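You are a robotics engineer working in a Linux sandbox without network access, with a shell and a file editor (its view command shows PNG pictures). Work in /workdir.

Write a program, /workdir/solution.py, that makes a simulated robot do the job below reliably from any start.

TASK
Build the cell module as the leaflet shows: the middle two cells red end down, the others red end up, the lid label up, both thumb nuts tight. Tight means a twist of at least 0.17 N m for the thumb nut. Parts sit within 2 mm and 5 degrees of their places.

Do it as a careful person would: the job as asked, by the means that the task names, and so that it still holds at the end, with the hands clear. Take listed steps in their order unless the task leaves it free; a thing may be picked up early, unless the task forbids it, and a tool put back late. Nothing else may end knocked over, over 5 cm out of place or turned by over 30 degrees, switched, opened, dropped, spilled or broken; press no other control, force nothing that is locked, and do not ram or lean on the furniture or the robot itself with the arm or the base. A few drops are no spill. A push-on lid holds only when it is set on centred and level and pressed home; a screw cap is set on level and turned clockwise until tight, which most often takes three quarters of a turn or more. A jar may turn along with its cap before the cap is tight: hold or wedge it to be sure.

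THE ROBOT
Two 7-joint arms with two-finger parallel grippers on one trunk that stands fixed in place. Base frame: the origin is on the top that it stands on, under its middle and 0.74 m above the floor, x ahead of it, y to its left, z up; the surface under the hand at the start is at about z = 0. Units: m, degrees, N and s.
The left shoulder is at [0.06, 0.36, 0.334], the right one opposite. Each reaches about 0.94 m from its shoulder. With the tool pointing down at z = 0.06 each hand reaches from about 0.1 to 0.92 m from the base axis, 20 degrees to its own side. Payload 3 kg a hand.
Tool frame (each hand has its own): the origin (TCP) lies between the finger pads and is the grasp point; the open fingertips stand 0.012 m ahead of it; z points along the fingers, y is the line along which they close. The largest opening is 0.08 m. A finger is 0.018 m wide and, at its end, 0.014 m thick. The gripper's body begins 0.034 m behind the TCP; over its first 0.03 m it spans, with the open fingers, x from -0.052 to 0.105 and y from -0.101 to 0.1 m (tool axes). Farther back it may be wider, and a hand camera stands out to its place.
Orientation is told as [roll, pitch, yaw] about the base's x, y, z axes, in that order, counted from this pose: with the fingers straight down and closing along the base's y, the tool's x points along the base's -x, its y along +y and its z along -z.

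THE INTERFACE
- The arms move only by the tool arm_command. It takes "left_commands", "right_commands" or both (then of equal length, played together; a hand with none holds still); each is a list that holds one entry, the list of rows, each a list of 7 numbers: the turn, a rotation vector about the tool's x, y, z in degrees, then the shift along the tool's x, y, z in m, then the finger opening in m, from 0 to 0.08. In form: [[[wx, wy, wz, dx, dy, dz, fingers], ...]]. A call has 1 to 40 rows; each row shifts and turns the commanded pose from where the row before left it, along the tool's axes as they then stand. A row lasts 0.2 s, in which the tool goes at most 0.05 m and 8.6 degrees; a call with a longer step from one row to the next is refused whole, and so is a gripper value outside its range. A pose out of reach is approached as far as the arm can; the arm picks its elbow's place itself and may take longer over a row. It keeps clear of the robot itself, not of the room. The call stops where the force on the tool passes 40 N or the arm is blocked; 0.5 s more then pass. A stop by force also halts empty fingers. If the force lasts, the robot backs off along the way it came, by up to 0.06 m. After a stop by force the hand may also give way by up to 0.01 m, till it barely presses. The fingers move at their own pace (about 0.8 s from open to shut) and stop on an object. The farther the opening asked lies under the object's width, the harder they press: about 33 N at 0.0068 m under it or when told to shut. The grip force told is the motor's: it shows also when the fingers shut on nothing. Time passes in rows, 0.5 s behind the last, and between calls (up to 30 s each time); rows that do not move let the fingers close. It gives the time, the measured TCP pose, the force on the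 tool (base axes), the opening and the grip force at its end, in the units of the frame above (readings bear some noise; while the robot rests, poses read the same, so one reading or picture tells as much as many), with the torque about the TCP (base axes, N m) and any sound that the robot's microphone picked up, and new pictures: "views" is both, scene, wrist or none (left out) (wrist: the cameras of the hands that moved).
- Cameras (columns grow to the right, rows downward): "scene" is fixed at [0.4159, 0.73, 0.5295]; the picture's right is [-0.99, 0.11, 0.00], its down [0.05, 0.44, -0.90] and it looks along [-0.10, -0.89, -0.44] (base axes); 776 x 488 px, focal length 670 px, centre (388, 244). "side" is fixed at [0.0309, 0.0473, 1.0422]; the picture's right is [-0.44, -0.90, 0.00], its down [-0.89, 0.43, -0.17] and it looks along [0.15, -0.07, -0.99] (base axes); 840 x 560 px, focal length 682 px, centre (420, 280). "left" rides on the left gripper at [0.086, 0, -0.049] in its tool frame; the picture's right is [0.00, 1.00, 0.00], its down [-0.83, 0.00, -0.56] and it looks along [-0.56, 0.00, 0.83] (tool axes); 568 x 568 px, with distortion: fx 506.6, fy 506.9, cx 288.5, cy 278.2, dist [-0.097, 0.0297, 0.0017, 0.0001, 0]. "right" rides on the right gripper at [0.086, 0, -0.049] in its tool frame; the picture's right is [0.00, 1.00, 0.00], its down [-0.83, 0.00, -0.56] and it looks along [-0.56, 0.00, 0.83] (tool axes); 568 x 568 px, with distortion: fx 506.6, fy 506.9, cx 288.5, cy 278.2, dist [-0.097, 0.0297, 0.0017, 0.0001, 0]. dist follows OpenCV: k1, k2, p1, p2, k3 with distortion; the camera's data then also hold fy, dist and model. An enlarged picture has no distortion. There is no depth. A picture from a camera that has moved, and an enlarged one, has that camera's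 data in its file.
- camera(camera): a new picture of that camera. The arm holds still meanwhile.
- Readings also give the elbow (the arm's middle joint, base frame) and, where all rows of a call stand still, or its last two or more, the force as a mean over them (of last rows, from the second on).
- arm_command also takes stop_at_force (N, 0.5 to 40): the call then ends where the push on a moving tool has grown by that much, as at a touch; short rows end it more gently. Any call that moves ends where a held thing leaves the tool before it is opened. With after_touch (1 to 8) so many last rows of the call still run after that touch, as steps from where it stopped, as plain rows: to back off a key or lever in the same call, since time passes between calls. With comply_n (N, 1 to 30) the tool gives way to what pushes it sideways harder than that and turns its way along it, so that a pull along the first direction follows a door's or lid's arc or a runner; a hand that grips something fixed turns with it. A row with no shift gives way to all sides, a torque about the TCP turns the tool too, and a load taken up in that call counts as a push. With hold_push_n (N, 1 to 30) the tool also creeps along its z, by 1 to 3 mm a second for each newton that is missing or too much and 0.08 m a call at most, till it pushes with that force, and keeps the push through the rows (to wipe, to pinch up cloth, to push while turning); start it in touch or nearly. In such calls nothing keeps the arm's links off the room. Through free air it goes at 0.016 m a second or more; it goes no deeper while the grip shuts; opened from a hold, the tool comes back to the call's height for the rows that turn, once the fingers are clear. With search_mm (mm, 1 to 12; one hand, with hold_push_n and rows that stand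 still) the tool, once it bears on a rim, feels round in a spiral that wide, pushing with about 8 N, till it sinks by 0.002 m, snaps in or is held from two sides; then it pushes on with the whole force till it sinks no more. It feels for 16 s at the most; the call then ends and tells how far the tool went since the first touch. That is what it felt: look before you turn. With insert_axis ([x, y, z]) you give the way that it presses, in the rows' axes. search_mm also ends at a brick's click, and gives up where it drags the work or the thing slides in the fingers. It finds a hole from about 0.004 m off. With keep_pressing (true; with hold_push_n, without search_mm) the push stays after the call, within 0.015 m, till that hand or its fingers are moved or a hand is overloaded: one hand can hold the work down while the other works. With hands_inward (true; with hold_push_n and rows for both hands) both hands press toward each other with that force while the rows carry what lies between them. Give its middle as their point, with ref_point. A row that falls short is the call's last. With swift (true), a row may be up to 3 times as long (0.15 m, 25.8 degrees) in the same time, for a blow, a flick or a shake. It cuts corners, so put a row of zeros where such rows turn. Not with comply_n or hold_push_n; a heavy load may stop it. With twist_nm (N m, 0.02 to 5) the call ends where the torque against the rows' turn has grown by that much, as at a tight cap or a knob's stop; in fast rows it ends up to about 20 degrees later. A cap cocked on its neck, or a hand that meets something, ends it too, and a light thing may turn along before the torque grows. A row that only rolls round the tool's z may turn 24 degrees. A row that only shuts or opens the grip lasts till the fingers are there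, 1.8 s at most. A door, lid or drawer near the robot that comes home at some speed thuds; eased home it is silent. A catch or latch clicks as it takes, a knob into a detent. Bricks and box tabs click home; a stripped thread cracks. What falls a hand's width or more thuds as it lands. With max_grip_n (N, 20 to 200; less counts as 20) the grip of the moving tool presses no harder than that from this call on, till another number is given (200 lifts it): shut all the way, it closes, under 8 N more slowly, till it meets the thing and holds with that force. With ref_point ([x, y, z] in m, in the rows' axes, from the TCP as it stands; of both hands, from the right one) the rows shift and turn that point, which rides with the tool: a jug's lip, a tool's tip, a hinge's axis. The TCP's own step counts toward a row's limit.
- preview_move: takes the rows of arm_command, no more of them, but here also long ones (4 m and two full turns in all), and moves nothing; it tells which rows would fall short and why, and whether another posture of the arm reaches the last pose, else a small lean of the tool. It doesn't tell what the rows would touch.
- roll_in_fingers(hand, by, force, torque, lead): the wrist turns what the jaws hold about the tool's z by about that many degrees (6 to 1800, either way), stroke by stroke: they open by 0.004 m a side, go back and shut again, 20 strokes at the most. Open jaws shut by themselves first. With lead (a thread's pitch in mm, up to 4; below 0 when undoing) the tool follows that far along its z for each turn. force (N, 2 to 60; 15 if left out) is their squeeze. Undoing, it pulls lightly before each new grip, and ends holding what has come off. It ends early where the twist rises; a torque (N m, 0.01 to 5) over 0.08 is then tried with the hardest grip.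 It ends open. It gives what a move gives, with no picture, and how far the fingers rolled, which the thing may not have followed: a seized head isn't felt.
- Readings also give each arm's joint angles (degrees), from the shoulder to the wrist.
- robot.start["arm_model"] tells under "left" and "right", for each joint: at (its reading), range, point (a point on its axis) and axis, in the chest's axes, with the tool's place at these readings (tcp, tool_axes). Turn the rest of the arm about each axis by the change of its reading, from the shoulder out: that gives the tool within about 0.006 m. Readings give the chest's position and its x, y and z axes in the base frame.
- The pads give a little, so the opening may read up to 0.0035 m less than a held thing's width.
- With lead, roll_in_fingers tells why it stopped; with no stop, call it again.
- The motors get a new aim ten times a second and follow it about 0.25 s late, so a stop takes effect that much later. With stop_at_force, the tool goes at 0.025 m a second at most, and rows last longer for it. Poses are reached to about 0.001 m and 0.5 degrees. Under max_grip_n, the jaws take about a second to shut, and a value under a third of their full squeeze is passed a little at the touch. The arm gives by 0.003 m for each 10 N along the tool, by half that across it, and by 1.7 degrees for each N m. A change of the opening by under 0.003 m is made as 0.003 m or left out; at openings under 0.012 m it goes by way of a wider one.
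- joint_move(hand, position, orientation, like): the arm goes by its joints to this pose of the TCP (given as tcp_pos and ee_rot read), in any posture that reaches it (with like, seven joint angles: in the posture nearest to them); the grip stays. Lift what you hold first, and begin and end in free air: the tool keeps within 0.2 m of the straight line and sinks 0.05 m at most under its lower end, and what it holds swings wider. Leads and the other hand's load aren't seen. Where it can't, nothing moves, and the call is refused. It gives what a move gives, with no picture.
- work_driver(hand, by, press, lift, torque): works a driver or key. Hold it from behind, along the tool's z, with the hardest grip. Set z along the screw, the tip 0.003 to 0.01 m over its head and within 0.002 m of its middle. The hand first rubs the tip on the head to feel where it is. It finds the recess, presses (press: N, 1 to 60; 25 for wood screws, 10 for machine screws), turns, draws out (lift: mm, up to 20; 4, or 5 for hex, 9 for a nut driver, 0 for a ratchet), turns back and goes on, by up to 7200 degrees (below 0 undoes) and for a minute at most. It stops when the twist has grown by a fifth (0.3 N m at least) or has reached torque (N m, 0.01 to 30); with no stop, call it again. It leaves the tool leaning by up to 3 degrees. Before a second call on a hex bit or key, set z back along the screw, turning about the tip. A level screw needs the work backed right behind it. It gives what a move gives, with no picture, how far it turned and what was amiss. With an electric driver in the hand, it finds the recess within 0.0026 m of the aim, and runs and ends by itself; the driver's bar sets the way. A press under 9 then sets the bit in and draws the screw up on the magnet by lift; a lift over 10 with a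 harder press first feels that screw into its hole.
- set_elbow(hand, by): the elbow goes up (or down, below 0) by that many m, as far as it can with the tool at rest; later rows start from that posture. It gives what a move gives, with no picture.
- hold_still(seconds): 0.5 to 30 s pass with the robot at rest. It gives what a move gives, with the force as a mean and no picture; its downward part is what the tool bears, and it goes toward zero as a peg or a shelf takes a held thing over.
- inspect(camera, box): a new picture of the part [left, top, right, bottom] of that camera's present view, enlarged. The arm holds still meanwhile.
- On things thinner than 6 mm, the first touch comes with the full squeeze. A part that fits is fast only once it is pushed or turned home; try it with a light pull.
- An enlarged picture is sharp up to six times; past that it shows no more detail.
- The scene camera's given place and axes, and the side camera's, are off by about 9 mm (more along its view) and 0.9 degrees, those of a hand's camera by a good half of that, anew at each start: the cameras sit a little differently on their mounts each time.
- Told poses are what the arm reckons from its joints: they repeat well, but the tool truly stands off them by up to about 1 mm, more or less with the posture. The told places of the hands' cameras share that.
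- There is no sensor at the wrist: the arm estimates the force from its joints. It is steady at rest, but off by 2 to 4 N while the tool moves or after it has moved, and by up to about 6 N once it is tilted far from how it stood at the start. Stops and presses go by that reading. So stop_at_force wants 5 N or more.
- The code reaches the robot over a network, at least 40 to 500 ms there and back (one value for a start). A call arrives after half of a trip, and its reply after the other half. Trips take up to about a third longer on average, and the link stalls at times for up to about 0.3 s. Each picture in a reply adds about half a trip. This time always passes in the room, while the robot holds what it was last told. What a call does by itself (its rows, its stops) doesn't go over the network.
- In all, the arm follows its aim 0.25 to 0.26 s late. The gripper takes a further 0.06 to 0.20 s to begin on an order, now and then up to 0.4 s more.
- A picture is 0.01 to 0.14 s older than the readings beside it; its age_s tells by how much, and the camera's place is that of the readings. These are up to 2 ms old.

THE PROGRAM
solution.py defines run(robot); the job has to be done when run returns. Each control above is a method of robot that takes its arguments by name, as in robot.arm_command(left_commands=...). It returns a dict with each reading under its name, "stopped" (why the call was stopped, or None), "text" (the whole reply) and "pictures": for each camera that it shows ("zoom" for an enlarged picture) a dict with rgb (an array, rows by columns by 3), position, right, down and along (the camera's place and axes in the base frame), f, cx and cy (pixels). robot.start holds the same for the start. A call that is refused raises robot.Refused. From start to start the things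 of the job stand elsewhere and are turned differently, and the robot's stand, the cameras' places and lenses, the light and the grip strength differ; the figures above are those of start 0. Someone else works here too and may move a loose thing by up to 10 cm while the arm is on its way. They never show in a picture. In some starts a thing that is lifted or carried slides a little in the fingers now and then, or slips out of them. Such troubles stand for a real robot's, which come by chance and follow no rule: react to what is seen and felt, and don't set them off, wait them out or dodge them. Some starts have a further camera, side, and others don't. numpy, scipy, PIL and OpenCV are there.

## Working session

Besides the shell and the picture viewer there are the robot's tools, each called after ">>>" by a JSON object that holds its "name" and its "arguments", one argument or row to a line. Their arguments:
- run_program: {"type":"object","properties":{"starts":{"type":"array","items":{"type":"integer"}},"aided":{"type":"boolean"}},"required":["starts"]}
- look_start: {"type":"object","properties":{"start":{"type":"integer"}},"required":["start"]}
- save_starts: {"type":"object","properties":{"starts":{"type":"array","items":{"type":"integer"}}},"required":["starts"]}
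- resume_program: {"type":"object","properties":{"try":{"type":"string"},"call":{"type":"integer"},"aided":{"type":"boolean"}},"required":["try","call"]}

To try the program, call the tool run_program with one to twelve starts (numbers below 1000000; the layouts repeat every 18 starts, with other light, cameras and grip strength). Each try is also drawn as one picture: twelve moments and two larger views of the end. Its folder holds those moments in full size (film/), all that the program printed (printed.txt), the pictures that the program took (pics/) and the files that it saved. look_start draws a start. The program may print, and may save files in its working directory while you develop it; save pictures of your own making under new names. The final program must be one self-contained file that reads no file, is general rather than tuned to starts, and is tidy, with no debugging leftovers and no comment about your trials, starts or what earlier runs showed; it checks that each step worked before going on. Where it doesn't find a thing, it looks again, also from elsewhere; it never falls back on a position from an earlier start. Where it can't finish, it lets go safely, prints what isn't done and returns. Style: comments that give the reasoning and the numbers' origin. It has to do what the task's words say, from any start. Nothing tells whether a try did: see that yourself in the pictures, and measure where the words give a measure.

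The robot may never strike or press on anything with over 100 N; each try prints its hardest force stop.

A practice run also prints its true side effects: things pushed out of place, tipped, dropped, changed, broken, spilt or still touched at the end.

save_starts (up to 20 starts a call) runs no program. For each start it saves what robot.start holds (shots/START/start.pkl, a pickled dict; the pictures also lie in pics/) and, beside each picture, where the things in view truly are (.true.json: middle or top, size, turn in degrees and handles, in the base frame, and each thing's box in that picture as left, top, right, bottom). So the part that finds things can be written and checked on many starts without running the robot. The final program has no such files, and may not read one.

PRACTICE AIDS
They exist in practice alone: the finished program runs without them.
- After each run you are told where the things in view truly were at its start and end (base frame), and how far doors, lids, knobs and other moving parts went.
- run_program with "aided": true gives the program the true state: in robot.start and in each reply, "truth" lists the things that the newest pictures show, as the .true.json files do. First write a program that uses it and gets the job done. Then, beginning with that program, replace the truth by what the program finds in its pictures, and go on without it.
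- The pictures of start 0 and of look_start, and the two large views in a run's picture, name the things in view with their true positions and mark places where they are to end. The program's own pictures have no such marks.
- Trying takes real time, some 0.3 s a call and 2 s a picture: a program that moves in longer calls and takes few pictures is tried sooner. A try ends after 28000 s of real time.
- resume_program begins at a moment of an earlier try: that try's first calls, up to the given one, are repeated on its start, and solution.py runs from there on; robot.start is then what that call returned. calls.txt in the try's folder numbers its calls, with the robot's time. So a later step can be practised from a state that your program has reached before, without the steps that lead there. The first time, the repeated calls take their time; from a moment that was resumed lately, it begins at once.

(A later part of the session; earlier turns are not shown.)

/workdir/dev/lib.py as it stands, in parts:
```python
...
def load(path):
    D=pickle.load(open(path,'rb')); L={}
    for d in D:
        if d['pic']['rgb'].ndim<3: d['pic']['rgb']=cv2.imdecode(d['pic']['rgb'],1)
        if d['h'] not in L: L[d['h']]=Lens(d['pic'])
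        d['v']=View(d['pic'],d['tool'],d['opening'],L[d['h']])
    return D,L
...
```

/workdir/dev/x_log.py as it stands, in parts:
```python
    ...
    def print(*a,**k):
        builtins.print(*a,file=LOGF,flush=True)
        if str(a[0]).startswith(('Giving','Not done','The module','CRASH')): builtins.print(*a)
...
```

```bash
cd /workdir && sed -n 331,630p src/p7*
```

```text
        parts = sorted(parts, key=lambda thing: -round(abs(thing.frame[2, 2])))
        for part in parts:
            if stand := choose.direct(hands, part, seat, case):
                return self.pick(part, stand)
        for part in parts:
            def serves(moved):
                return choose.direct(hands, moved, seat, case, part)

            slides = not is_upright_cell(part)
            if plan := slides and choose.dragging(hands, part, serves):
                return self.drag(part, *plan)
            if stand := choose.picking(hands, part, seat, lambda hand, load: self.resting(hand, load, seat, part)):
                return self.pick(part, stand)
            if plan := slides and (choose.pushing(hands, part, serves)
                                   or choose.pushing(hands, part, lambda moved: choose.can_hold(hands, moved, part))):
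                return self.push(part, *plan)
        # It may be the case that stands in the way.
        if not self.shift_case(parts[:1]):
            if not choose.barred:
                raise GiveUp(f"no hand can take a part for {seat.name}")
            choose.barred.clear()

    def resting(self, hand, load, seat, gone=None):
        """A stand to put a load on the table so that it can be taken again in a hold that seats it."""
        choose, kind, case = self.choose, load.kind, self.case()
        if kind is CELL and seat.frame[2, 2] < 0:
            return None      # a cell can't stand on its button
        solids, near = self.scene.beside(gone)[1:], gone.frame if gone else self.origin
        spots = choose.free_spots(Thing(kind, pose((*near[:2, 3], -kind.corners[0, 2]))), solids)
        for frame in itertools.islice(spots, 24):
            stand = choose.placing(hand, load, frame, solids)
            if stand and choose.direct(self.hands, Thing(kind, frame, 0), seat, case, gone):
                return stand
        return None

    def put_back(self):
        """Returns the load to where it was taken from, or else to any free spot."""
        load, things = self.load, self.scene.things
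        around = [thing for thing in things if thing.kind is not BLOCK]
        stand = self.choose.placing(self.busy, load, self.origin, around)
        height = RESTS[load.kind.name][0][1] if abs(self.origin[2, 2]) > 0.9 else self.origin[2, 3]
        spots = self.choose.free_spots(load.at(raised(self.origin, height - self.origin[2, 3])), things)
        for frame in itertools.islice(spots, 24):
            stand = stand or self.choose.placing(self.busy, load, frame, things)
        if not stand:
            raise GiveUp(f"there is no place to put the {load.kind.name} down")
        self.set_down(stand)

    def set_down(self, stand):
        hand, kind, frame = stand.hand, self.load.kind, stand.work @ self.load.frame
        self.go(stand)
        self.look(hand)
        tools = descent(frame @ inv(self.load.frame), self.load)
        self.check_room(stand, tools, np.vstack([finger_spheres(open_for(kind, True)), load_spheres(self.load)]),
                        [thing for thing in self.scene.things if thing.kind is not BLOCK])
        self.move(hand, tools[0])
        if not self.lower(hand, tools[-1], 0.006):
            self.choose.barred.append(stand)
            raise Setback(f"the {kind.name} met something above the table")
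        self.leave()

    def lower(self, hand, tool, within):
        """Feels its way down to 1 mm past a pose, for a light touch. Tells whether the load got near enough."""
        height = (tool @ self.load.frame)[2, 3] + within
        self.rig.glide(hand, raised(tool, -0.001), stop_at_force=TOUCH)
        self.check_hold()
        if 0 < (self.rig.tool(hand) @ self.load.frame)[2, 3] - height < 0.006:
            self.see_load(self.snap(hand))      # a load that has slid in the fingers touches early
        return (self.rig.tool(hand) @ self.load.frame)[2, 3] < height

    def deliver(self, seat):
        """Brings the load to its seat, or else to the table for a better hold. Tells whether it is seated."""
        rig, hand, case = self.rig, self.busy, self.case()
        stand = self.choose.seating(hand, self.load, seat, case, self.scene.things)
        if not stand:
            stand = self.resting(hand, self.load, seat)
            self.set_down(stand) if stand else self.put_back()
            return False
        goal = inv(case.frame) @ stand.work @ self.load.frame
        self.go(stand)
        # After a miss it tries again 1.2 mm to each side; the bevels catch a part from about 1.5 mm off.
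        for aside in np.array([(0, 0, 0), (0, 0, 0), (1, 0, 0), (-1, 0, 0), (0, 1, 0), (0, -1, 0)]) * 0.0012:
            self.rise(hand)
            tool = self.see_case(*self.look(hand)).frame @ goal @ inv(self.load.frame) @ pose(aside)
            if not alike(tool, stand.work, 0.012, (4 if seat.kind is NUT else 8) * DEG):
                raise Setback(f"the case or the {seat.kind.name} has shifted")
            self.move(hand, descent(tool, self.load)[0])
            if self.lower(hand, tool, 0.0017 if seat.kind is NUT else 0.003):
                break
        else:
            self.choose.barred.append(stand)
            raise Setback(f"{seat.name} does not go in")
        if seat.kind is NUT:
            seat.turned = self.stroke(hand, stand.sweep)
        self.scene.build_up([*self.filled, seat])
        self.let_go()
        return True

    def sits(self, seat):
        """Whether a look from the side shows a part at its seat, rather than above it or nowhere.

        At its true height a part scores 0.3 to 0.8, 3 mm off it half of that, and if it is missing 0.1.
        """
        for distance in (0.17, 0.2, 0.25):
            self.scene.build_up([*self.filled, seat])
            middle = apply(self.case().frame @ seat.now, seat.kind.corners[-1:] * UP)[0]
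            if view := self.observe(middle, distance, DICE.permutation(SPINS)[:12], np.array([-15, 0, 20]) * DEG):
                case, worths = self.see_case(view, None), []
                self.scene.build_up([other for other in self.filled if other is not seat])
                for lift in np.array([0, 3, 6, 10, 15, 22]) * MM:
                    part = Thing(seat.kind, raised(case.frame @ seat.now, lift))
                    found, support = refine([view], part, self.scene.beside(None), SEATED / 4, (3, 2))
                    worths.append(support * view.match(found, self.scene.beside(None)).score)
                self.note = worths
                if worths[0] > max(0.18, 0.8 * max(worths)):
                    self.scene.build_up([*self.filled, seat])
                    return True
        self.scene.build_up(self.filled)
        return False

    # ---- screwing

    def stroke(self, hand, angle):
        """Turns the held nut clockwise, following its thread. Gives how far the tool turned."""
        rig, before = self.rig, self.rig.aim[hand]
        if rig.roll(hand, angle, PITCH * angle / (2 * np.pi)):
            return (heading(before) - heading(rig.tool(hand)) + 10 * DEG) % (2 * np.pi) - 10 * DEG
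        return angle

    def tighten(self, seat):
        """Runs a started nut down in long strokes, then twists it in short ones till the pads slip."""
        rig, opening = self.rig, open_for(NUT, True)

        def over(case, yaw):
            # The fingertips stay 6.5 mm above the lid and still have as much of the wheel when it is down.
            return tool_pose((case.frame @ seat.frame)[:3, 3] + UP * 0.0185, yaw)

        case = self.case()
        for sweep in SWEEPS:
            stands = [self.choose.stand(hand, [descent(over(case, yaw)) for yaw in SPINS], opening,
                                        self.scene.beside(case)[1:], turning(sweep)) for hand in self.hands]
            if any(stands):
                break
        else:
            raise GiveUp(f"no hand has room to turn {seat.name}")
        stand = min(filter(None, stands), key=lambda stand: stand.cost)
        hand = self.busy = stand.hand
        rig.grip(hand, opening)
        self.go(stand)
        start = over(self.see_case(*self.look(hand)), heading(stand.work) + np.pi)
        if not alike(start, stand.work, 0.012, 8 * DEG):
            raise Setback("the case has shifted")
        self.move(hand, descent(start)[0])
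        self.move(hand, start, stop_at_force=TOUCH)

        def wind(angle, press=0.0):
            """One stroke and the way back. Gives how far the pads slid down, and the twist that they bore."""
            rig.grip(hand, 0)
            if abs(rig.width(hand) - NUT.width) > 0.002:
                raise Setback(f"{seat.name} is not between the fingers")
            if press:
                self.move(hand, raised(start, -press))
            height, turned = rig.tool(hand)[2, 3], self.stroke(hand, angle)
            seat.turned += turned
            slide, twist = height - rig.tool(hand)[2, 3] - PITCH * turned / (2 * np.pi), rig.twist(hand)
            rig.grip(hand, opening)
            twist -= rig.twist(hand)      # the reading wanders, but not between these two
            self.move(hand, raised(rig.aim[hand], start[2, 3] - rig.aim[hand][2, 3]))
            if rig.roll(hand, -turned):
                raise Setback("the hand could not turn back")
            self.wound((slide * 1e3, twist))
            return slide, twist

        down = 2 * np.pi * THREAD / PITCH
        while (angle := min(sweep, down - 80 * DEG - seat.turned)) > 20 * DEG:
            wind(angle)
        # Unpressed, the case would spin along at about 0.16 N m. 5 mm against the arm's give make 13 N,
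        # and with that it holds nearly twice as much. Pads that slip round also slide down under this push.
        # A stroke of 40 degrees takes them over a ridge of the knurl, where they grip best.
        firm = 0
        while seat.turned < down + 6 * np.pi:
            slide, twist = wind(40 * DEG, 0.005)
            firm = firm + 1 if slide > 0.0008 or twist > TIGHT else 0
            if firm == 2:
                self.rise(hand)
                return self.follow_spin(hand, seat)
        raise Setback(f"{seat.name} does not come tight")

    def follow_spin(self, hand, seat):
        """Finds the case again after it may have turned clockwise about the post that was held."""
        view, case = self.snap(hand), self.case()
        post, others = pose((case.frame @ seat.frame)[:3, 3]), self.scene.beside(case)
        self.scene.build_up(self.filled)
        guesses = [case.at(post @ pose(axes=turn(2, -a)) @ inv(post) @ case.frame) for a in np.arange(0, 121, 4) * DEG]
        case.frame = max((refine([view], guess, others, RESTING, (10, 6, 3, 2)) for guess in guesses),
                         key=lambda fit: fit[1])[0].frame

    def wound(self, note):
        pass

    # ---- the whole

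    def insist(self, step, what):
        """Repeats a step till it tells that it is done, and picks itself up after each setback."""
        troubled = False
        for _ in range(12):
            try:
                if troubled:
                    self.recover()
                troubled = False
                if step():
                    return
            except Setback as setback:
                print(f"{what}: {setback}; trying again")
                troubled = True
        raise GiveUp(f"{what} failed again and again")

    def recover(self):
        """Gets the working hand aloft, with its load if it still has that."""
        rig, hand = self.rig, self.busy
        rig.rest()
        if self.load and abs(rig.width(hand) - self.load.kind.width) > 0.004:
            self.last_seen[self.load.kind.name], self.load = rig.tool(hand)[:3, 3] * (1, 1, 0), None
        if not self.load and rig.opening[hand] == 0:
            rig.grip(hand, rig.width(hand) + 0.007)
        self.rise(hand)

    def shift_case(self, parts):
        """Drags the case to where the hands can work on it and can take those parts. Tells whether it did."""
        case, choose = self.case(), self.choose

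        def serves(moved):
            with self.scene.without(case, moved):
                return (all(choose.can_hold(self.hands, part) for part in parts)
                        and choose.workable(self.hands, moved, self.seats[len(self.done):]))

        if plan := choose.dragging(self.hands, case, serves):
            self.drag(case, *plan)
        return bool(plan)

    def make_room(self):
        """Moves the case if it stands too close to something. Where it can't, a leaning hand may manage."""
        case = self.case()
        if not alike(case.frame, self.good_place, 0.01, 5 * DEG):
            if not self.choose.workable(self.hands, case, self.seats[len(self.done):]):
                slabs = [thing for thing in self.scene.things if thing.kind in SLABS]
                if self.shift_case([slab for slab in slabs if self.choose.can_hold(self.hands, slab)]) or self.shift_case([]):
                    return
            self.good_place = case.frame

    def fill(self, seat):
        if not self.load:
            self.make_room()
            self.fetch(seat)
        if not self.load or not self.deliver(seat):
            return False
        if not self.sits(seat):
            raise Setback("the part is not in its seat")
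        self.filled.append(seat)
        return True

    def screw_down(self, seat):
        self.make_room()
        self.tighten(seat)
        if not self.sits(seat):
            raise Setback("the nut is not down")
        return True

    def build(self):
        self.insist(self.survey, "looking round")
        for seat in self.seats:
            self.insist(lambda: self.fill(seat), seat.name)
            if seat.kind is NUT:
                self.insist(lambda: self.screw_down(seat), seat.name)
            self.done.append(seat)

    def withdraw(self):
        """Puts down whatever is still held and folds both arms away."""
        if self.load:
            self.put_back()
        for hand in (self.busy, OTHER[self.busy]):
            self.travel(hand, PARKS[0])
        return True


def run(robot):
    job = Job(robot)
    for stage in (job.build, lambda: job.insist(job.withdraw, "clearing the hands")):
        try:
            stage()
        except GiveUp as reason:
            print(f"Giving up: {reason}.")
    left = [seat.name for seat in job.seats if seat not in job.done]
    print(f"Not done: {', '.join(left)}." if left else "The module is built and both nuts are tight.")
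```

```bash
cd /workdir && ls runs | tr '\n' ' '; ls runs/016_start19; cat dev/x_log.py; cat dev/lib.py; cat dev/lg.sh; cat runs/016_start19/printed.txt | tail -30
```

```text
002_start0 003_start3 004_start3 005_start3 006_start3 007_start3 008_start11 009_start0 009_start1 009_start10 009_start17 009_start7 009_start8 010_start3 011_start12 011_start13 011_start3 011_start4 011_start7 011_start9 012_start0 012_start1 012_start12 012_start15 012_start3 012_start7 013_start0 013_start1 013_start12 013_start15 013_start17 013_start3 013_start7 013_start9 014_start3 015_start12 016_start18 016_start19 016_start20 016_start21 016_start24 016_start25 016_start26 016_start27 016_start29 016_start30 016_start33 016_start35 calls.txt
data.pkl
film
film.png
log.txt
pics
printed.txt
solution.py


import pickle, time, traceback, functools
_run = run
def run(robot):
    global print
    import builtins; LOGF=open('log.txt','w')
    def print(*a,**k):
        builtins.print(*a,file=LOGF,flush=True)
        if str(a[0]).startswith(('Giving','Not done','The module','CRASH')): builtins.print(*a)
    D = []; t0 = time.process_time(); last = {}
    KINDS={'cell case':'case','battery cell':'cell','thumb nut':'nut','contact plate':'plate','module lid':'lid','cell block':'block'}
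    def nm(t): return t.kind.name+('' if t.kind is not CELL else 'U' if t.frame[2,2]>.9 else 'D' if t.frame[2,2]<-.9 else 'L')
    def mm(v): return '('+','.join('%.1f'%(x*1e3) for x in v)+')'
    def log(job,*a): print('[%.0f|%.0f]'%(job.rig.now['clock'],time.process_time()-t0),*a,flush=True)
    def err(t):
        T=[x for x in last.get('truth') or [] if KINDS.get(x['name'])==t.kind.name]
        if not T: return ''
        c=apply(t.frame,(t.kind if t.kind.name!='case' else CASE).corners).mean(0); x=min(T,key=lambda x:np.linalg.norm(c-x['centre']))
        return ' err'+mm(c-x['centre'])+' tilt %s'%x.get('tilt')+('' if t.kind.is_round else ' dyaw %.1f'%((heading(t.frame)/DEG-x['yaw']+90)%180-90))
    def picture(self,hand):
        self.rest(); r=self.robot.camera(camera=hand); last['truth']=r.get('truth'); p=r['pictures'][hand]
        D.append(dict(h=hand,pic={**p,'rgb':cv2.imencode('.png',p['rgb'])[1]},tool=self.tool(hand),opening=self.width(hand),truth=r.get('truth'),clock=self.now['clock'],q={h:self.joints(h) for h in HANDS},tag='pan' if len(D)<10 else ''))
        return p
    Rig.picture=picture
    def wrap(cls,name,before=None,after=None):
        f=getattr(cls,name)
        def g(self,*a,**k):
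            if before: before(self,*a,**k)
            r=f(self,*a,**k)
            if after: after(self,r,*a,**k)
            return r
        setattr(cls,name,g)
    def snap_state(j,hand):
        last['job']=j
        last['state']=dict(things=[(t.kind.name,t.frame.copy(),t.error,t.trust) for t in j.scene.things],load=j.load and (j.load.kind.name,j.load.frame.copy()),filled=len(j.filled),fix={h:j.lenses[h].fix.copy() for h in HANDS},nb=len(j.scene.kinds[0].bodies))
    wrap(Job,'snap',snap_state,lambda j,r,hand:D[-1].update(last['state']))
    def inv_(j): return ' '.join(sorted('%s(%.0f,%.0f)'%(nm(t),*t.place[:2]*1e3) for t in j.scene.things))
    def st(s):
        w=s.work; return '%s yaw %.0f lean %.0f%s q%s'%(s.hand,(heading(w)/DEG)%360-180,np.arcsin(np.clip(w[2,0],-1,1))/DEG,'' if np.allclose(s.park,PARKS[0]) else ' CANDLE',np.round(s.q/DEG).astype(int).tolist())
    wrap(Job,'survey',None,lambda j,r:log(j,'survey',j.hands,inv_(j),[mm(j.lenses[h].fix[:3]) for h in HANDS]))
    wrap(Job,'take',lambda j,t,s:log(j,'PICK',nm(t),mm(t.place),st(s),'hold',mm(t.seen_from(s.work).place),'#%d'%len(D)),lambda j,r,t,s:VERB and log(j,'  held w',j.rig.width(j.busy),j.rig.now[j.busy+'_grip_force']))
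    wrap(Job,'drag',lambda j,t,s,w:log(j,'DRAG',nm(t),mm(w[-1][:2,3]),'%.0f -> %.0f'%(heading(w[0])/DEG,heading(w[-1])/DEG)))
    wrap(Job,'push',lambda j,t,s,w:log(j,'PUSH',nm(t),mm(t.place),st(s),mm(w[:2,3])))
    wrap(Job,'wound',lambda j,n:log(j,'  wound slide %.1f twist %.2f'%n))
    wrap(Job,'set_down',lambda j,s:s and log(j,'SET_DOWN',mm(s.work[:3,3]),st(s),'#%d'%len(D)))
    def ld(j,r,v):
        F=j.load.frame; z=F[:3,2]*np.sign(F[2,2]+1e-9)
        if VERB: log(j,'  load',mm(F[:3,3]),'tilt %.1f'%(np.arctan2(z[0],z[2])/DEG),'sup %.2f'%j.load.trust,err(r),'#%d'%(len(D)-1))
    wrap(Job,'see_load',None,ld)
    wrap(Job,'see_case',None,lambda j,r,v,h:VERB and log(j,'  case',mm(r.place[:2]),'%.1f'%(heading(r.frame)/DEG),err(r)))
    wrap(Job,'lower',None,lambda j,r,h,t,w:(VERB or not r) and log(j,'  lower',r,'dz %.1f'%((j.rig.tool(h)[2,3]-t[2,3])*1e3),j.rig.now[h+'_ft_force']))
    wrap(Job,'sits',None,lambda j,r,s:log(j,'  sits',s.name,r,np.round(np.array(getattr(j,'note',0))*100).astype(int),'#%d'%(len(D)-1)))
    wrap(Job,'observe',None,lambda j,r,p,*a:VERB>1 and log(j,'  observe',mm(p),r is not None,inv_(j)))
    wrap(Job,'tighten',lambda j,s:log(j,'TIGHTEN',s.name,'case %.1f'%(heading(j.case().frame)/DEG)))
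    wrap(Job,'stroke',lambda j,h,a,**k:last.update(tw=j.rig.twist(h)),lambda j,r,h,a,**k:log(j,'  stroke %.0f/%.0f'%(r/DEG,a/DEG),'sum %.0f'%(max([0]+[s.turned for s in j.seats if s not in j.done])/DEG),'z %.1f'%(j.rig.tool(h)[2,3]*1e3),'Fz',j.rig.now[h+'_ft_force'][2],'Tz %.2f %+.2f'%(last['tw'],j.rig.twist(h)-last['tw']),))
    def tr(name): return ' '.join('%s t%s'%(mm(x['centre']),x.get('tilt')) for x in last.get('truth') or [] if KINDS.get(x['name'])==name and (x.get('tilt') or 0)%180>2 or name!='cell' and KINDS.get(x['name'])==name)
    def rec(j):
        if j.load and abs(j.rig.width(j.busy)-j.load.kind.width)>.004:
            r=j.rig.robot.camera(camera='scene'); last['truth']=r.get('truth'); log(j,'DROP',j.load.kind.name,'tool',mm(j.rig.tool(j.busy)[:3,3]),'from',mm(j.origin[:3,3]),'now',tr(j.load.kind.name))
    wrap(Job,'recover',lambda j:(j.rig.rest(),rec(j)))
    def snd(r,res,*a,**k):
        x=[l for l in r.now['text'].split('\n') if not l.startswith(('left','right','chest','clock','head','stops so far'))]
        if x or res: print('     ',str(x or res)[:110])
    wrap(Rig,'play',None,snd)
    sw=Rig.swing
    def swing(r,h,path):
        if len(path)>3: print('      path',h,len(path))
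        try: sw(r,h,path)
        except Setback as e: print('     ',h,str(e)[:90],np.round(r.joints(h)/DEG).astype(int).tolist(),np.round(path[-1]/DEG).astype(int).tolist()); raise
    Rig.swing=swing
    try: _run(robot)
    except Exception: print('CRASH',traceback.format_exc()[-300:]); print(traceback.format_exc())
    if 'job' in last: log(last['job'],'end',len(D))
    pickle.dump(D,open('data.pkl','wb'))
VERB=1
import glob
exec(compile(''.join(open(f).read() for f in sorted(glob.glob('/workdir/src/p*.py'))),'ALL','exec'))
import pickle,json,sys,time
np.set_printoptions(precision=3,suppress=True,linewidth=200)
def start(k): return pickle.load(open(f'/workdir/shots/{k}/start.pkl','rb'))
def truth(k):
    out={}
    for f in glob.glob(f'/workdir/shots/{k}/pics/*.true.json'):
        d=json.load(open(f)); d=d if isinstance(d,list) else d.get('things',d.get('truth'))
        for t in d: out[(t['name'],tuple(t['centre']))]=t
    return list(out.values())
def load(path):
    D=pickle.load(open(path,'rb')); L={}
    for d in D:
        if d['pic']['rgb'].ndim<3: d['pic']['rgb']=cv2.imdecode(d['pic']['rgb'],1)
        if d['h'] not in L: L[d['h']]=Lens(d['pic'])
        d['v']=View(d['pic'],d['tool'],d['opening'],L[d['h']])
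    return D,L
KINDS={'cell case':CASE,'battery cell':CELL,'thumb nut':NUT,'contact plate':PLATE,'module lid':LID,'cell block':BLOCK}
def true_thing(t):
    k=KINDS[t['name']]; c=np.array(t['centre'],float); R=turn(2,t['yaw']*DEG)
    if k is CELL: return Thing(k,pose(c,R@turn(0,t['tilt']*DEG)))
    c[2]=t['foot_top_z'][0]
    return Thing(k,pose(c,R))
def true_things(T): return [true_thing(t) for t in T if t['name'] in KINDS]
def mont(ims,cols=5,s=1.0,name='/workdir/v/m.png'):
    ims=[cv2.resize(np.ascontiguousarray(i),None,fx=s,fy=s,interpolation=cv2.INTER_AREA) for i in ims]
    while len(ims)%cols: ims.append(ims[0]*0)
    cv2.imwrite(name,np.vstack([np.hstack(ims[i:i+cols]) for i in range(0,len(ims),cols)])[:,:,::-1])
def draw(v,things,im=None,s=1,col=(255,255,0)):
    im=cv2.resize((255*(v.rgb/255.)**.7).astype(np.uint8),None,fx=s,fy=s) if im is None else im
    for t in things:
        own,_=t.outline(v.eye); P=apply(t.frame,own); w=P-v.eye
        ok=np.minimum(t.cast(v.eye,unit(w))[0]+.0025,v.depth(unit(w),[o for o in things if o is not t])+.001)>np.linalg.norm(w,axis=1)
        for u in v.project(P[ok]): cv2.circle(im,tuple(np.round((u+.5)*s-.5).astype(int)),1 if s>1 else 0,col,-1)
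    return im
PAL=np.array([(200,170,120),(150,90,160),(0,170,0),(255,0,0),(255,130,0),(255,255,0),(0,0,0),(220,220,255),(0,0,255)],np.uint8)
def balanced(path):
    D,L=load(path)
    for h in L: L[h].balance([d['v'] for d in D if d['h']==h and d['tag']=='pan'])
    return D,L
PAL=np.array([(200,170,120),(0,170,0),(255,0,0),(255,130,0),(255,255,0),(90,90,120),(0,0,255)],np.uint8)
def nm(t): return t.kind.name+('' if t.kind is not CELL else 'U' if t.frame[2,2]>.9 else 'D' if t.frame[2,2]<-.9 else 'L')
def nearest(t,TT):
    c=[o for o in TT if nm(o)==nm(t)]
    o=min(c,key=lambda o:np.linalg.norm(o.place-t.place),default=None)
    return (o,np.linalg.norm(o.place-t.place)) if o else (None,9)
BYNAME={k.name:k for k in (CASE,CELL,NUT,BLOCK,PLATE,LID)}
def assembled(nb):
    k=CASE
    for s in leaflet_seats():
        if len(k.bodies)>=nb: break
        k=k.carrying(s.kind,s.frame)
    return k
def replay(run):
    D,L=balanced(f'/workdir/runs/{run}/data.pkl')
    for h in L: L[h].fix=D[-1]['fix'][h]
    for d in D:
        d['v'].aim(); d['T']=[Thing(assembled(d['nb']) if n=='case' else BYNAME[n],f,e,t) for n,f,e,t in d['things']]
        d['L']=d['load'] and Thing(BYNAME[d['load'][0]],d['load'][1])
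    return D,L
def bright(v): return (255*(v.rgb/255.)**.7).astype(np.uint8)
def crop(im,c,r,s=1):
    c=np.clip(np.round(c).astype(int),r,np.array(im.shape[1::-1])//s-r); return im[(c[1]-r)*s:(c[1]+r)*s,(c[0]-r)*s:(c[0]+r)*s]
#!/bin/bash
# brief log
grep -v -E "   (load|case|held|lower True)" runs/$1/log.txt | cut -c1-${2:-190} | uniq -c | sed 's/^ *1 //; s/^ *//'
The module is built and both nuts are tight.
```

```bash
cd /workdir && dev/lg.sh 016_start30 170 | tail -60
```

```text
path left 4
[128|46] survey ['right', 'left'] block(268,173) case(100,118) cellD(245,122) cellD(291,223) cellU(118,260) cellU(243,172) cellU(292,173) cellU(401,112) lid(326,-217) nut
[128|48] DRAG case (110.0,160.0) 11 -> 11
[128|48] PICK case (99.8,118.2,0.1) right yaw 41 lean 0 CANDLE q[-1, 29, 92, -140, -40, 131, 124] hold (-42.4,-24.5,75.0) #18
[183|50] PICK cellD (244.9,121.8,41.0) right yaw 90 lean 0 CANDLE q[61, 7, 7, -134, -1, 140, 25] hold (0.0,0.0,28.0) #20
[222|56]   sits cell 1 True [63 23 21 19 23 15] #22
[222|57] PICK cellD (291.7,224.1,40.9) right yaw -135 lean 0 CANDLE q[72, 23, -4, -109, 2, 132, -113] hold (0.0,0.0,28.0) #23
[265|62]   sits cell 2 True [59 21 15 13 11 10] #25
[265|63] PICK cellU (243.5,172.4,41.0) right yaw 180 lean 0 q[75, 14, -4, -124, 1, 137, -65] hold (0.0,0.0,28.0) #26
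[297|67]   sits cell 3 True [62 11 17 12  8  4] #28
[297|69] PICK cellU (293.4,174.3,41.1) right yaw 165 lean 0 q[64, 17, 2, -119, -1, 136, -53] hold (0.0,0.0,28.0) #29
2       right a move was refused: it found no way there; nothing moved [46, 12, 19, -123, -6, 105, 60] [79, 9, 9, -131, -2, 140, 79]
path right 4
3       right a move was refused: it found no way there; nothing moved [80, 9, 2, -130, -2, 136, 58] [79, 9, 9, -131, -2, 140, 79]
cell 4: no free way was found; trying again
2       right a move was refused: it found no way there; nothing moved [80, 9, 2, -130, -2, 136, 58] [79, 9, 9, -131, -2, 140, 49]
3       right a move was refused: it found no way there; nothing moved [68, 12, 0, -129, -3, 139, 0] [79, 9, 9, -131, -2, 140, 49]
cell 4: no free way was found; trying again
path right 4
2       right a move was refused: it found no way there; nothing moved [69, 6, 11, -133, -37, 122, -79] [79, 9, 9, -131, -2, 140, -116]
3       right a move was refused: it found no way there; nothing moved [72, -6, -3, -148, -1, 136, -84] [79, 9, 9, -131, -2, 140, -116]
cell 4: no free way was found; trying again
path right 4
[384|78]   sits cell 4 True [53  7 10  7  3  0] #31
[384|81] PICK cellU (400.6,112.1,35.0) right yaw 0 lean 0 CANDLE q[51, 16, 3, -120, -1, 136, 100] hold (0.0,0.0,28.0) #32
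[420|86]   sits cell 5 True [51 13 26 18 11  3] #34
[420|108] DRAG case (200.0,0.0) 10 -> -20
[420|108] PICK case (109.9,159.2,0.3) right yaw -170 lean -0 CANDLE q[8, 42, 85, -130, -51, 122, -20] hold (49.0,-0.0,75.0) #35
[480|116] PICK cellU (118.9,261.4,34.9) left yaw -60 lean 60 q[-56, -17, -4, -167, 0, 90, 46] hold (-24.2,0.0,14.0) #37
it fell short
cell 6: the fingers met something on the way to the cell; trying again
[506|118] PICK cellU (118.7,260.3,35.1) right yaw -60 lean 60 CANDLE q[44, 23, 39, -123, 109, 154, 79] hold (-24.2,0.0,14.0) #38
it fell short
cell 6: the fingers met something on the way to the cell; trying again
[522|165] PICK cellU (118.3,260.3,35.0) left yaw -60 lean 60 q[-56, -17, -4, -167, -1, 90, 46] hold (-24.2,0.0,14.0) #39
it fell short
cell 6: the fingers met something on the way to the cell; trying again
[566|167] PICK cellU (118.7,260.4,35.0) right yaw -60 lean 60 CANDLE q[44, 23, 39, -123, 109, 154, 79] hold (-24.2,0.0,14.0) #40
it fell short
cell 6: the fingers met something on the way to the cell; trying again
[582|215] PICK cellU (118.2,260.5,35.0) left yaw -60 lean 60 q[-56, -17, -4, -167, -1, 90, 46] hold (-24.2,0.0,14.0) #41
it fell short
cell 6: the fingers met something on the way to the cell; trying again
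[626|216] PICK cellU (118.7,260.3,35.0) right yaw -60 lean 60 CANDLE q[44, 23, 39, -123, 109, 154, 79] hold (-24.2,0.0,14.0) #42
it fell short
cell 6: the fingers met something on the way to the cell; trying again
[642|263] PICK cellU (118.3,260.2,35.0) left yaw -60 lean 60 q[-56, -17, -4, -167, -1, 90, 46] hold (-24.2,-0.0,14.0) #43
it fell short
cell 6: the fingers met something on the way to the cell; trying again
[688|265] PICK cellU (118.9,260.3,35.0) right yaw -60 lean 60 CANDLE q[44, 23, 39, -123, 109, 154, 79] hold (-24.2,0.0,14.0) #44
it fell short
cell 6: the fingers met something on the way to the cell; trying again
Giving up: cell 6 failed again and again.
Not done: cell 6, the plate, the lid, nut 1, nut 2.
[709|265] end 45
```

```bash
cd /workdir && grep -n -i -E "short|clear" runs/016_start30/calls.txt | tail -5 | cut -c1-400; tail -12 runs/016_start30/calls.txt | cut -c1-300; cat dev/v1.py; cat dev/m2.py; cat dev/mock.py | head -60
```

```text
301 690.3 s arm_command
302 691.1 s joint_move
303 693.8 s joint_move
304 695.9 s joint_move
305 698.0 s joint_move
306 699.1 s hold_still
307 699.2 s camera
308 700.3 s arm_command
309 702.5 s arm_command
310 705.4 s joint_move
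311 707.5 s joint_move
312 709.0 s joint_move
exec(open('/workdir/dev/lib.py').read())
D,L=replay(sys.argv[1]); ims=[]
for i in eval(sys.argv[2]):
    d=D[i]; v=d['v']; T=d['T']+([d['L'].at(v.tool@d['L'].frame)] if d['L'] else [])
    ims.append(draw(v,T) if len(sys.argv)<5 else bright(v))
mont(ims,min(len(ims),3),float(sys.argv[3]))
exec(open('/workdir/dev/mock.py').read().replace("__name__=='__main__'","0"))
k=int(sys.argv[1]); name=sys.argv[2]
j=go(k); ch=j.choose; th=j.scene.all(name)[0]; seat=j.seats[len(j.done)]
_p(th.place*1e3, 'case',j.case().place*1e3,heading(j.case().frame)/DEG)
solids=[table(),*j.scene.beside(th)[1:]]; fing=finger_spheres(open_for(th.kind))
for n,tools in enumerate(grasps(th,seat)):
    row=[]
    for hand in HANDS:
        best=''
        for tool in tools:
            chain=descent(tool,th.seen_from(tool)); s='h'
            for pk in (0,1,2,3,4,5):
                pl=ch.planner(hand,PARKS[pk])
                if pl.hand_gap(chain,fing,solids).min()<0: continue
                s='p'
                if pl.posture(chain,fing,solids,PARKS[0]): s='OK%d'%pk; break
            if len(tools)<3 or s[0]=='O': best+=s+' '
        row.append(best)
    t=tools[0]
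    if n<int(sys.argv[3]) or 'OK' in str(row): _p(n,'off %.0f lean %.0f'%(th.seen_from(t).place[0]*1e3,np.arcsin(t[2,0])/DEG),row)
# dry run of the planning on the true layouts: no pictures, the arms teleport
exec(open('/workdir/dev/lib.py').read())
WALL={0:-.62,1:-.62,2:-.62,3:-.62,4:-.67,5:-.62,6:-.58,7:-.75,8:-.62,9:-.66,10:-.53,11:-.62,12:-.68,13:-.65,14:-.62,15:-.62,16:-.63,17:-1.05}
class MRoom:
    def __init__(s,k):
        t=[t for t in truth(k) if t['name']=='leaflet'][0]
        F=pose(t['centre'][:2]+[0],turn(2,(t['yaw']+90)*DEG))@pose((-.0965,0,0),turn(1,30*DEG))
        s.solids=[box((0,-.22,0),(.14,.22,.32),.008,F),box((.68,-3,-1),(3,3,3),.015),box((-3,-3,-1),(3,WALL[k],3),.015),box((-3,.62,-1),(3,3,3),.015)]
        P=np.stack(np.meshgrid(np.arange(0,.68,.01),np.arange(-1.1,.7,.01),[0],indexing='ij'),-1).reshape(-1,3)
        s.points=P[least_gap(s.solids,P[:,None],np.zeros(1))>.05]
class MRig(Rig):
    def __init__(s,st):
        s.arms={h:Arm(h,st) for h in HANDS}; s.q={h:PARKS[0].copy() for h in HANDS}; s.aim={h:s.tool(h) for h in HANDS}; s.opening=dict.fromkeys(HANDS,.08); s.n=0
    def tool(s,h): return s.arms[h].frames(s.q[h])[-1]
    def joints(s,h): return s.q[h]
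    def width(s,h): return s.opening[h] or (s.job.load.kind.width if s.job.load else NUT.width)
    def rest(s): pass
    def twist(s,h): return .3*(s.opening[h]==0)
    def play(s,h,poses,**k):
        for p in poses: s.q[h]=s.arms[h].follow(s.q[h][None],p)[0]
        s.aim[h]=p
        if s.arms[h].slack(s.q[h])<0: say('LIMIT')
    def swing(s,h,path):
        s.q[h]=path[-1]; s.aim[h]=s.tool(h); s.n+=len(path)-1
OUT=[]
def say(x): OUT.append(x)
_p=print
def print(x): say('<'+x[:60]+'>')
class MJob(Job):
    def __init__(s,k,edit=None):
        class R: start=start(k)
        Job.__init__(s,R); s.rig=MRig(R.start); s.rig.job=s; s.scene=Scene(s.rig.arms,MRoom(k)); s.choose=Chooser(s.rig,s.scene); s.hands=list(HANDS)
        T=[]
        for t in truth(k):
            if t['name'] in KINDS:
                x=true_thing(t); x.error=.003
                if x.kind is CELL and 60<t['tilt']<120: x.frame=pose(x.place,turn(2,t['yaw']*DEG)@LYING)
                if not any(o.kind is x.kind and np.linalg.norm(o.place-x.place)<.005 for o in T): T.append(x)
        if not any(x.kind is BLOCK for x in T): say('(noblock)')
        s.scene.things=T; s.last_seen['case']=np.array([.25,0,0])
        if edit: edit(s)
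    def survey(s): return True
    def look(s,h): return None,None
    def see_case(s,v,h): return s.case()
    def follow_spin(s,*a): pass
    def sits(s,seat):
        if not s.observe(s.case().place+UP*.07,.2,SPINS[::2],np.array([-15,0,20])*DEG) and 0: say('noview')
        return True
    def take(s,t,st):
        w=st.work; lean=round(np.arcsin(np.clip(w[2,0],-1,1))/DEG); off=t.seen_from(w).place[0]*1e3
        say(st.hand[0]+':'+nm(t).replace('cell','')+('/%d'%lean if lean else '')+('@%.0f'%off if t.kind in SLABS and abs(off)>5 else '')); Job.take(s,t,st)
    def drag(s,t,st,w): say('DRAG(%.0f,%.0f,%.0f)'%(*(w[-1]-w[0])[:2,3]*100,(heading(w[-1])-heading(w[0]))/DEG)); Job.drag(s,t,st,w)
    def push(s,t,st,w): say("PUSH%s(%.0f,%.0f)"%(st.hand[0],*w[:2,3]*100)); Job.push(s,t,st,w)
    def set_down(s,st): say('SET'); Job.set_down(s,st)
    def stroke(s,h,a):
        if s.load and a<4: say('sw%.0f'%(a/DEG))
        return Job.stroke(s,h,a)
_ex=Planner.explore
def ex(s,*a):
    t=time.time(); r=_ex(s,*a); say('x' if r else 'X'); return r
```

```bash
cd /workdir && rm -f v/m.png; python3 dev/v1.py 016_start30 "[37,38]" 1 >/dev/null; ls runs/016_start30/film; python3 - <<'E'
import cv2,glob,numpy as np
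a=cv2.imread('/workdir/v/m.png'); print(a.shape)
f=sorted(glob.glob('/workdir/runs/016_start30/film/*'))
b=cv2.imread(f[8]); print(b.shape)
b=cv2.resize(b,(a.shape[1],int(b.shape[0]*a.shape[1]/b.shape[1])))
cv2.imwrite('/workdir/v/m.png',np.vstack([a,b]))
E
```

```text
00_0s.png
01_25s.png
02_50s.png
03_90s.png
04_116s.png
05_177s.png
06_221s.png
07_278s.png
08_348s.png
09_470s.png
10_582s.png
11_709s.png
(568, 1136, 3)
(400, 640, 3)
```

View /workdir/v/m.png

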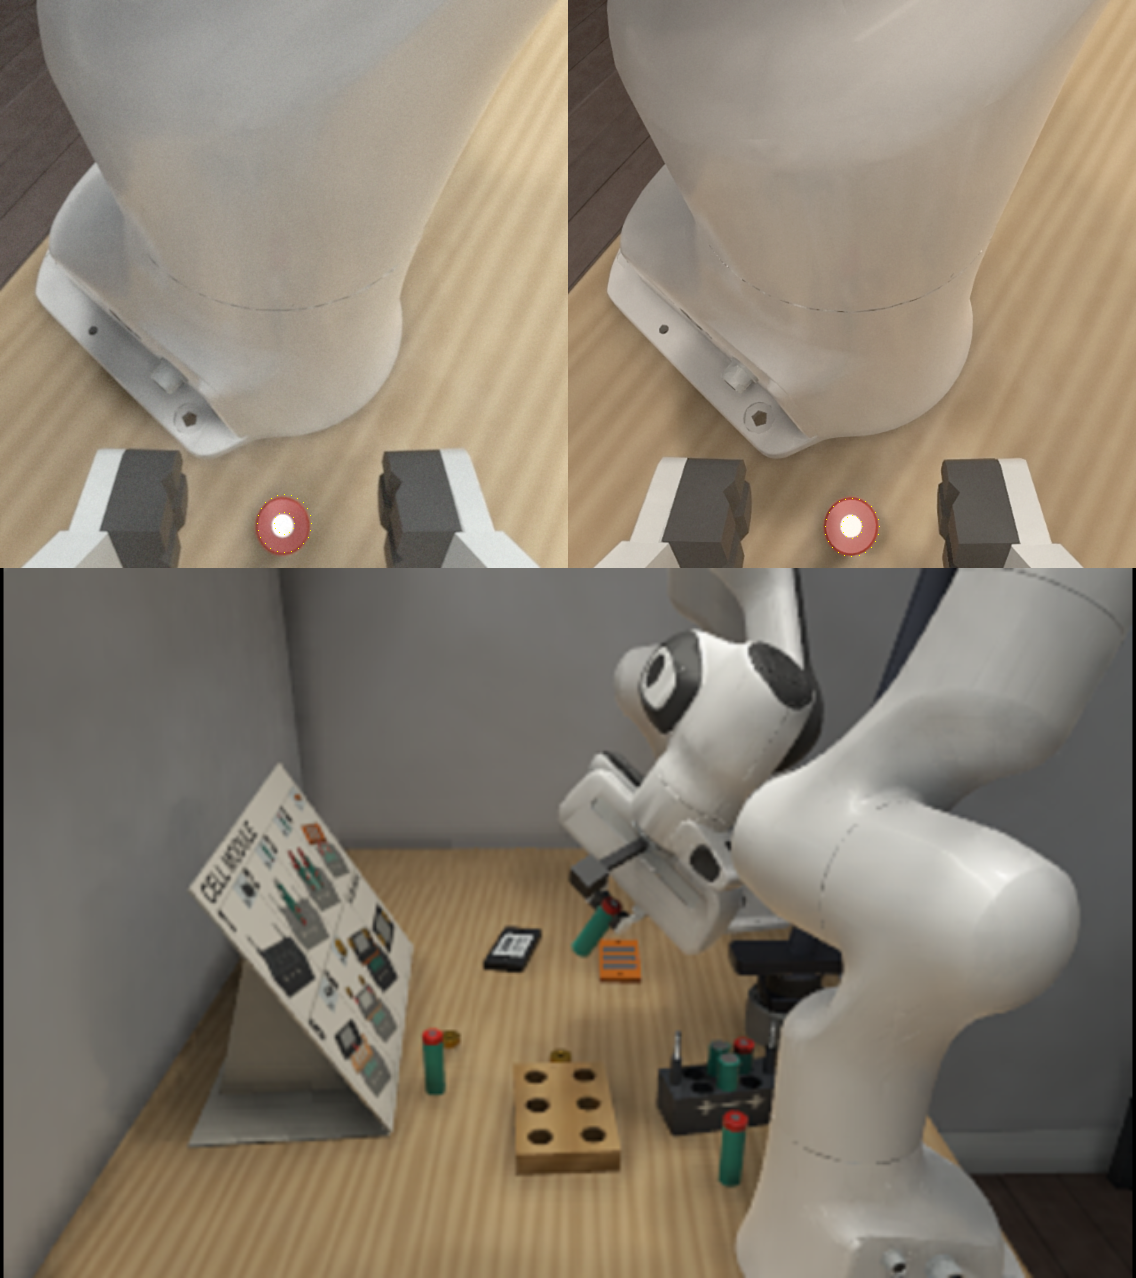

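```bash
cd /workdir && ls dev; cat runs/015_start12/printed.txt | cut -c1-220 | head -50; diff <(cat bak/src_015/p*.py) runs/015_start12/solution.py | grep '^>' | tail -45 | cut -c1-200
```

```text
base.py
base2.py
build.sh
camvar.py
col.npy
e1.py
ed.py
fit0.py
fix.pkl
kin0.py
lg.sh
lib.py
m1.py
m2.py
m3.py
meas.pkl
meas.py
mock.py
rect.py
show.py
t_base.py
t_cal.py
t_col.py
t_dbg.py
t_det.py
t_gap.py
t_ik.py
t_l4.py
t_l5.py
t_lab.py
t_load.py
t_load2.py
t_load3.py
t_nut.py
t_plot.py
t_reach.py
t_room.py
t_self.py
t_self2.py
t_self3.py
t_self4.py
t_sits.py
t_slab.py
t_zoom.py
v1.py
v2.py
x_base.py
x_log.py
x_probe.py
x_self.py
x_survey.py
42
> 
> 
> import pickle
> def run(robot):
>     rig=Rig(robot); out=[]
>     def ok(h,tool,op):
>         step=inv(rig.aim[h])@tool
>         row=np.r_[Rotation.from_matrix(step[:3,:3]).as_rotvec(degrees=True),step[:3,3],op].tolist()
>         t=robot.preview_move(**{h+'_commands':[[row]]})['text']
>         return 'no clear posture' not in t and 'no posture' not in t, t
>     foot=rig.arms['left'].foot; texts=set()
>     for h in HANDS:
>         for az,z,twist,lean,op in ([(a,.063,0,l,.037) for a in (-60,10) for l in (0,30,50,70,85)]+[(-60,.016,0,l,.037) for l in (0,30,50)]
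>                 +[(-60,.063,180,0,.037),(-60,.063,180,-20,.037),(-60,.0135,90,0,.07),(-60,.0135,-90,0,.07),(-60,.063,90,0,.037),(-60,.063,90,50,.037),(-60,.063,45,60,.037),(-60,.063,-45,60,.037)]):
>             def tool(r): return tool_pose(foot*(1,1,0)+(r*np.cos(az*DEG),r*np.sin(az*DEG),z),(az+twist)*DEG,lean*DEG)
>             lo,hi=.07,.26
>             good,t=ok(h,tool(hi),op)
>             if good:
>                 for _ in range(6):
>                     m=(lo+hi)/2; g,t=ok(h,tool(m),op); texts.add(t[:400] if len(texts)<6 else '')
>                     lo,hi=(lo,m) if g else (m,hi)
>             out.append(dict(h=h,az=az,z=z,twist=twist,lean=lean,op=op,r=hi if good else None,tool=tool(hi),t=t))
>     pickle.dump((out,texts),open('base.pkl','wb')); print(len(out))
```

```bash
cd /workdir && python3 - <<'E'
import pickle
out,t=pickle.load(open('runs/015_start12/base.pkl','rb'))
for o in out: print(o['h'],o['az'],o['z'],o['twist'],o['lean'],o['op'],o['r'] and round(o['r']*1e3))
for x in t: print(repr(x[:400]))
E
cat dev/t_base.py | head -30
```

```text
left -60 0.063 0 0 0.037 215
left -60 0.063 0 30 0.037 129
left -60 0.063 0 50 0.037 112
left -60 0.063 0 70 0.037 112
left -60 0.063 0 85 0.037 112
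left 10 0.063 0 0 0.037 210
left 10 0.063 0 30 0.037 129
left 10 0.063 0 50 0.037 109
left 10 0.063 0 70 0.037 109
left 10 0.063 0 85 0.037 109
left -60 0.016 0 0 0.037 215
left -60 0.016 0 30 0.037 165
left -60 0.016 0 50 0.037 129
left -60 0.063 180 0 0.037 159
left -60 0.063 180 -20 0.037 138
left -60 0.0135 90 0 0.07 207
left -60 0.0135 -90 0 0.07 210
left -60 0.063 90 0 0.037 207
left -60 0.063 90 50 0.037 204
left -60 0.063 45 60 0.037 150
left -60 0.063 -45 60 0.037 150
right -60 0.063 0 0 0.037 213
right -60 0.063 0 30 0.037 129
right -60 0.063 0 50 0.037 112
right -60 0.063 0 70 0.037 112
right -60 0.063 0 85 0.037 109
right 10 0.063 0 0 0.037 210
right 10 0.063 0 30 0.037 None
right 10 0.063 0 50 0.037 None
right 10 0.063 0 70 0.037 None
right 10 0.063 0 85 0.037 None
right -60 0.016 0 0 0.037 213
right -60 0.016 0 30 0.037 165
right -60 0.016 0 50 0.037 126
right -60 0.063 180 0 0.037 174
right -60 0.063 180 -20 0.037 138
right -60 0.0135 90 0 0.07 210
right -60 0.0135 -90 0 0.07 207
right -60 0.063 90 0 0.037 207
right -60 0.063 90 50 0.037 201
right -60 0.063 45 60 0.037 150
right -60 0.063 -45 60 0.037 None
''
'left hand would fall short: row 1 (row 1: joint 4 at its end (1 is at the shoulder); short by 0.154 m and 19.0 degrees; another posture of the arm reaches the last pose)'
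'left hand would fall short: row 1 (row 1: joint 4 at its end (1 is at the shoulder); short by 0.159 m and 19.0 degrees; another posture of the arm reaches the last pose)'
'left hand would fall short: row 1 (row 1: joint 2, 4 at its end (1 is at the shoulder); short by 0.167 m and 21.0 degrees; no clear posture reaches the last pose from here; it does with the tool turned by [4.0, 14.0, 0.0] degrees about the base axes)'
'left hand would fall short: row 1 (row 1: joint 4 at its end (1 is at the shoulder); short by 0.167 m and 21.0 degrees; another posture of the arm reaches the last pose)'
'left hand would fall short: row 1 (row 1: joint 4 at its end (1 is at the shoulder); short by 0.134 m and 16.0 degrees; another posture of the arm reaches the last pose)'
"left hand would fall short: row 1 (row 1: the arm would meet the robot's body; short by 0.21 m and 26.0 degrees; no clear posture reaches the last pose from here; it does with the tool turned by [26.0, 15.0, 0.0] degrees about the base axes)"
exec(open('/workdir/dev/lib.py').read())
out,texts=pickle.load(open('runs/015_start12/base.pkl','rb'))
A={h:Arm(h,start(12)) for h in HANDS}
for t in list(texts)[:4]: print(t[:330])
for r in out:
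    h=r['h']; F=finger_spheres(r['op']); S=np.vstack([HAND_SPHERES*(*A[h].mirror[6],1),F]); c=apply(r['tool'],S[:,:3])
    b=box((-0.04,0,0),(0,0,0.1),0.098,pose(A['left'].foot)); g=b.distance(c)-S[:,3]-SELF_PAD; n=len(HAND_SPHERES)
    print(h[0],r['az'],r['z'],r['twist'],r['lean'],r['r'] and '%.0f'%(r['r']*1e3),'hand %.0f fingers %.0f'%(g[:n].min()*1e3,g[n:].min()*1e3) if r['r'] else r['t'][30:110])
```

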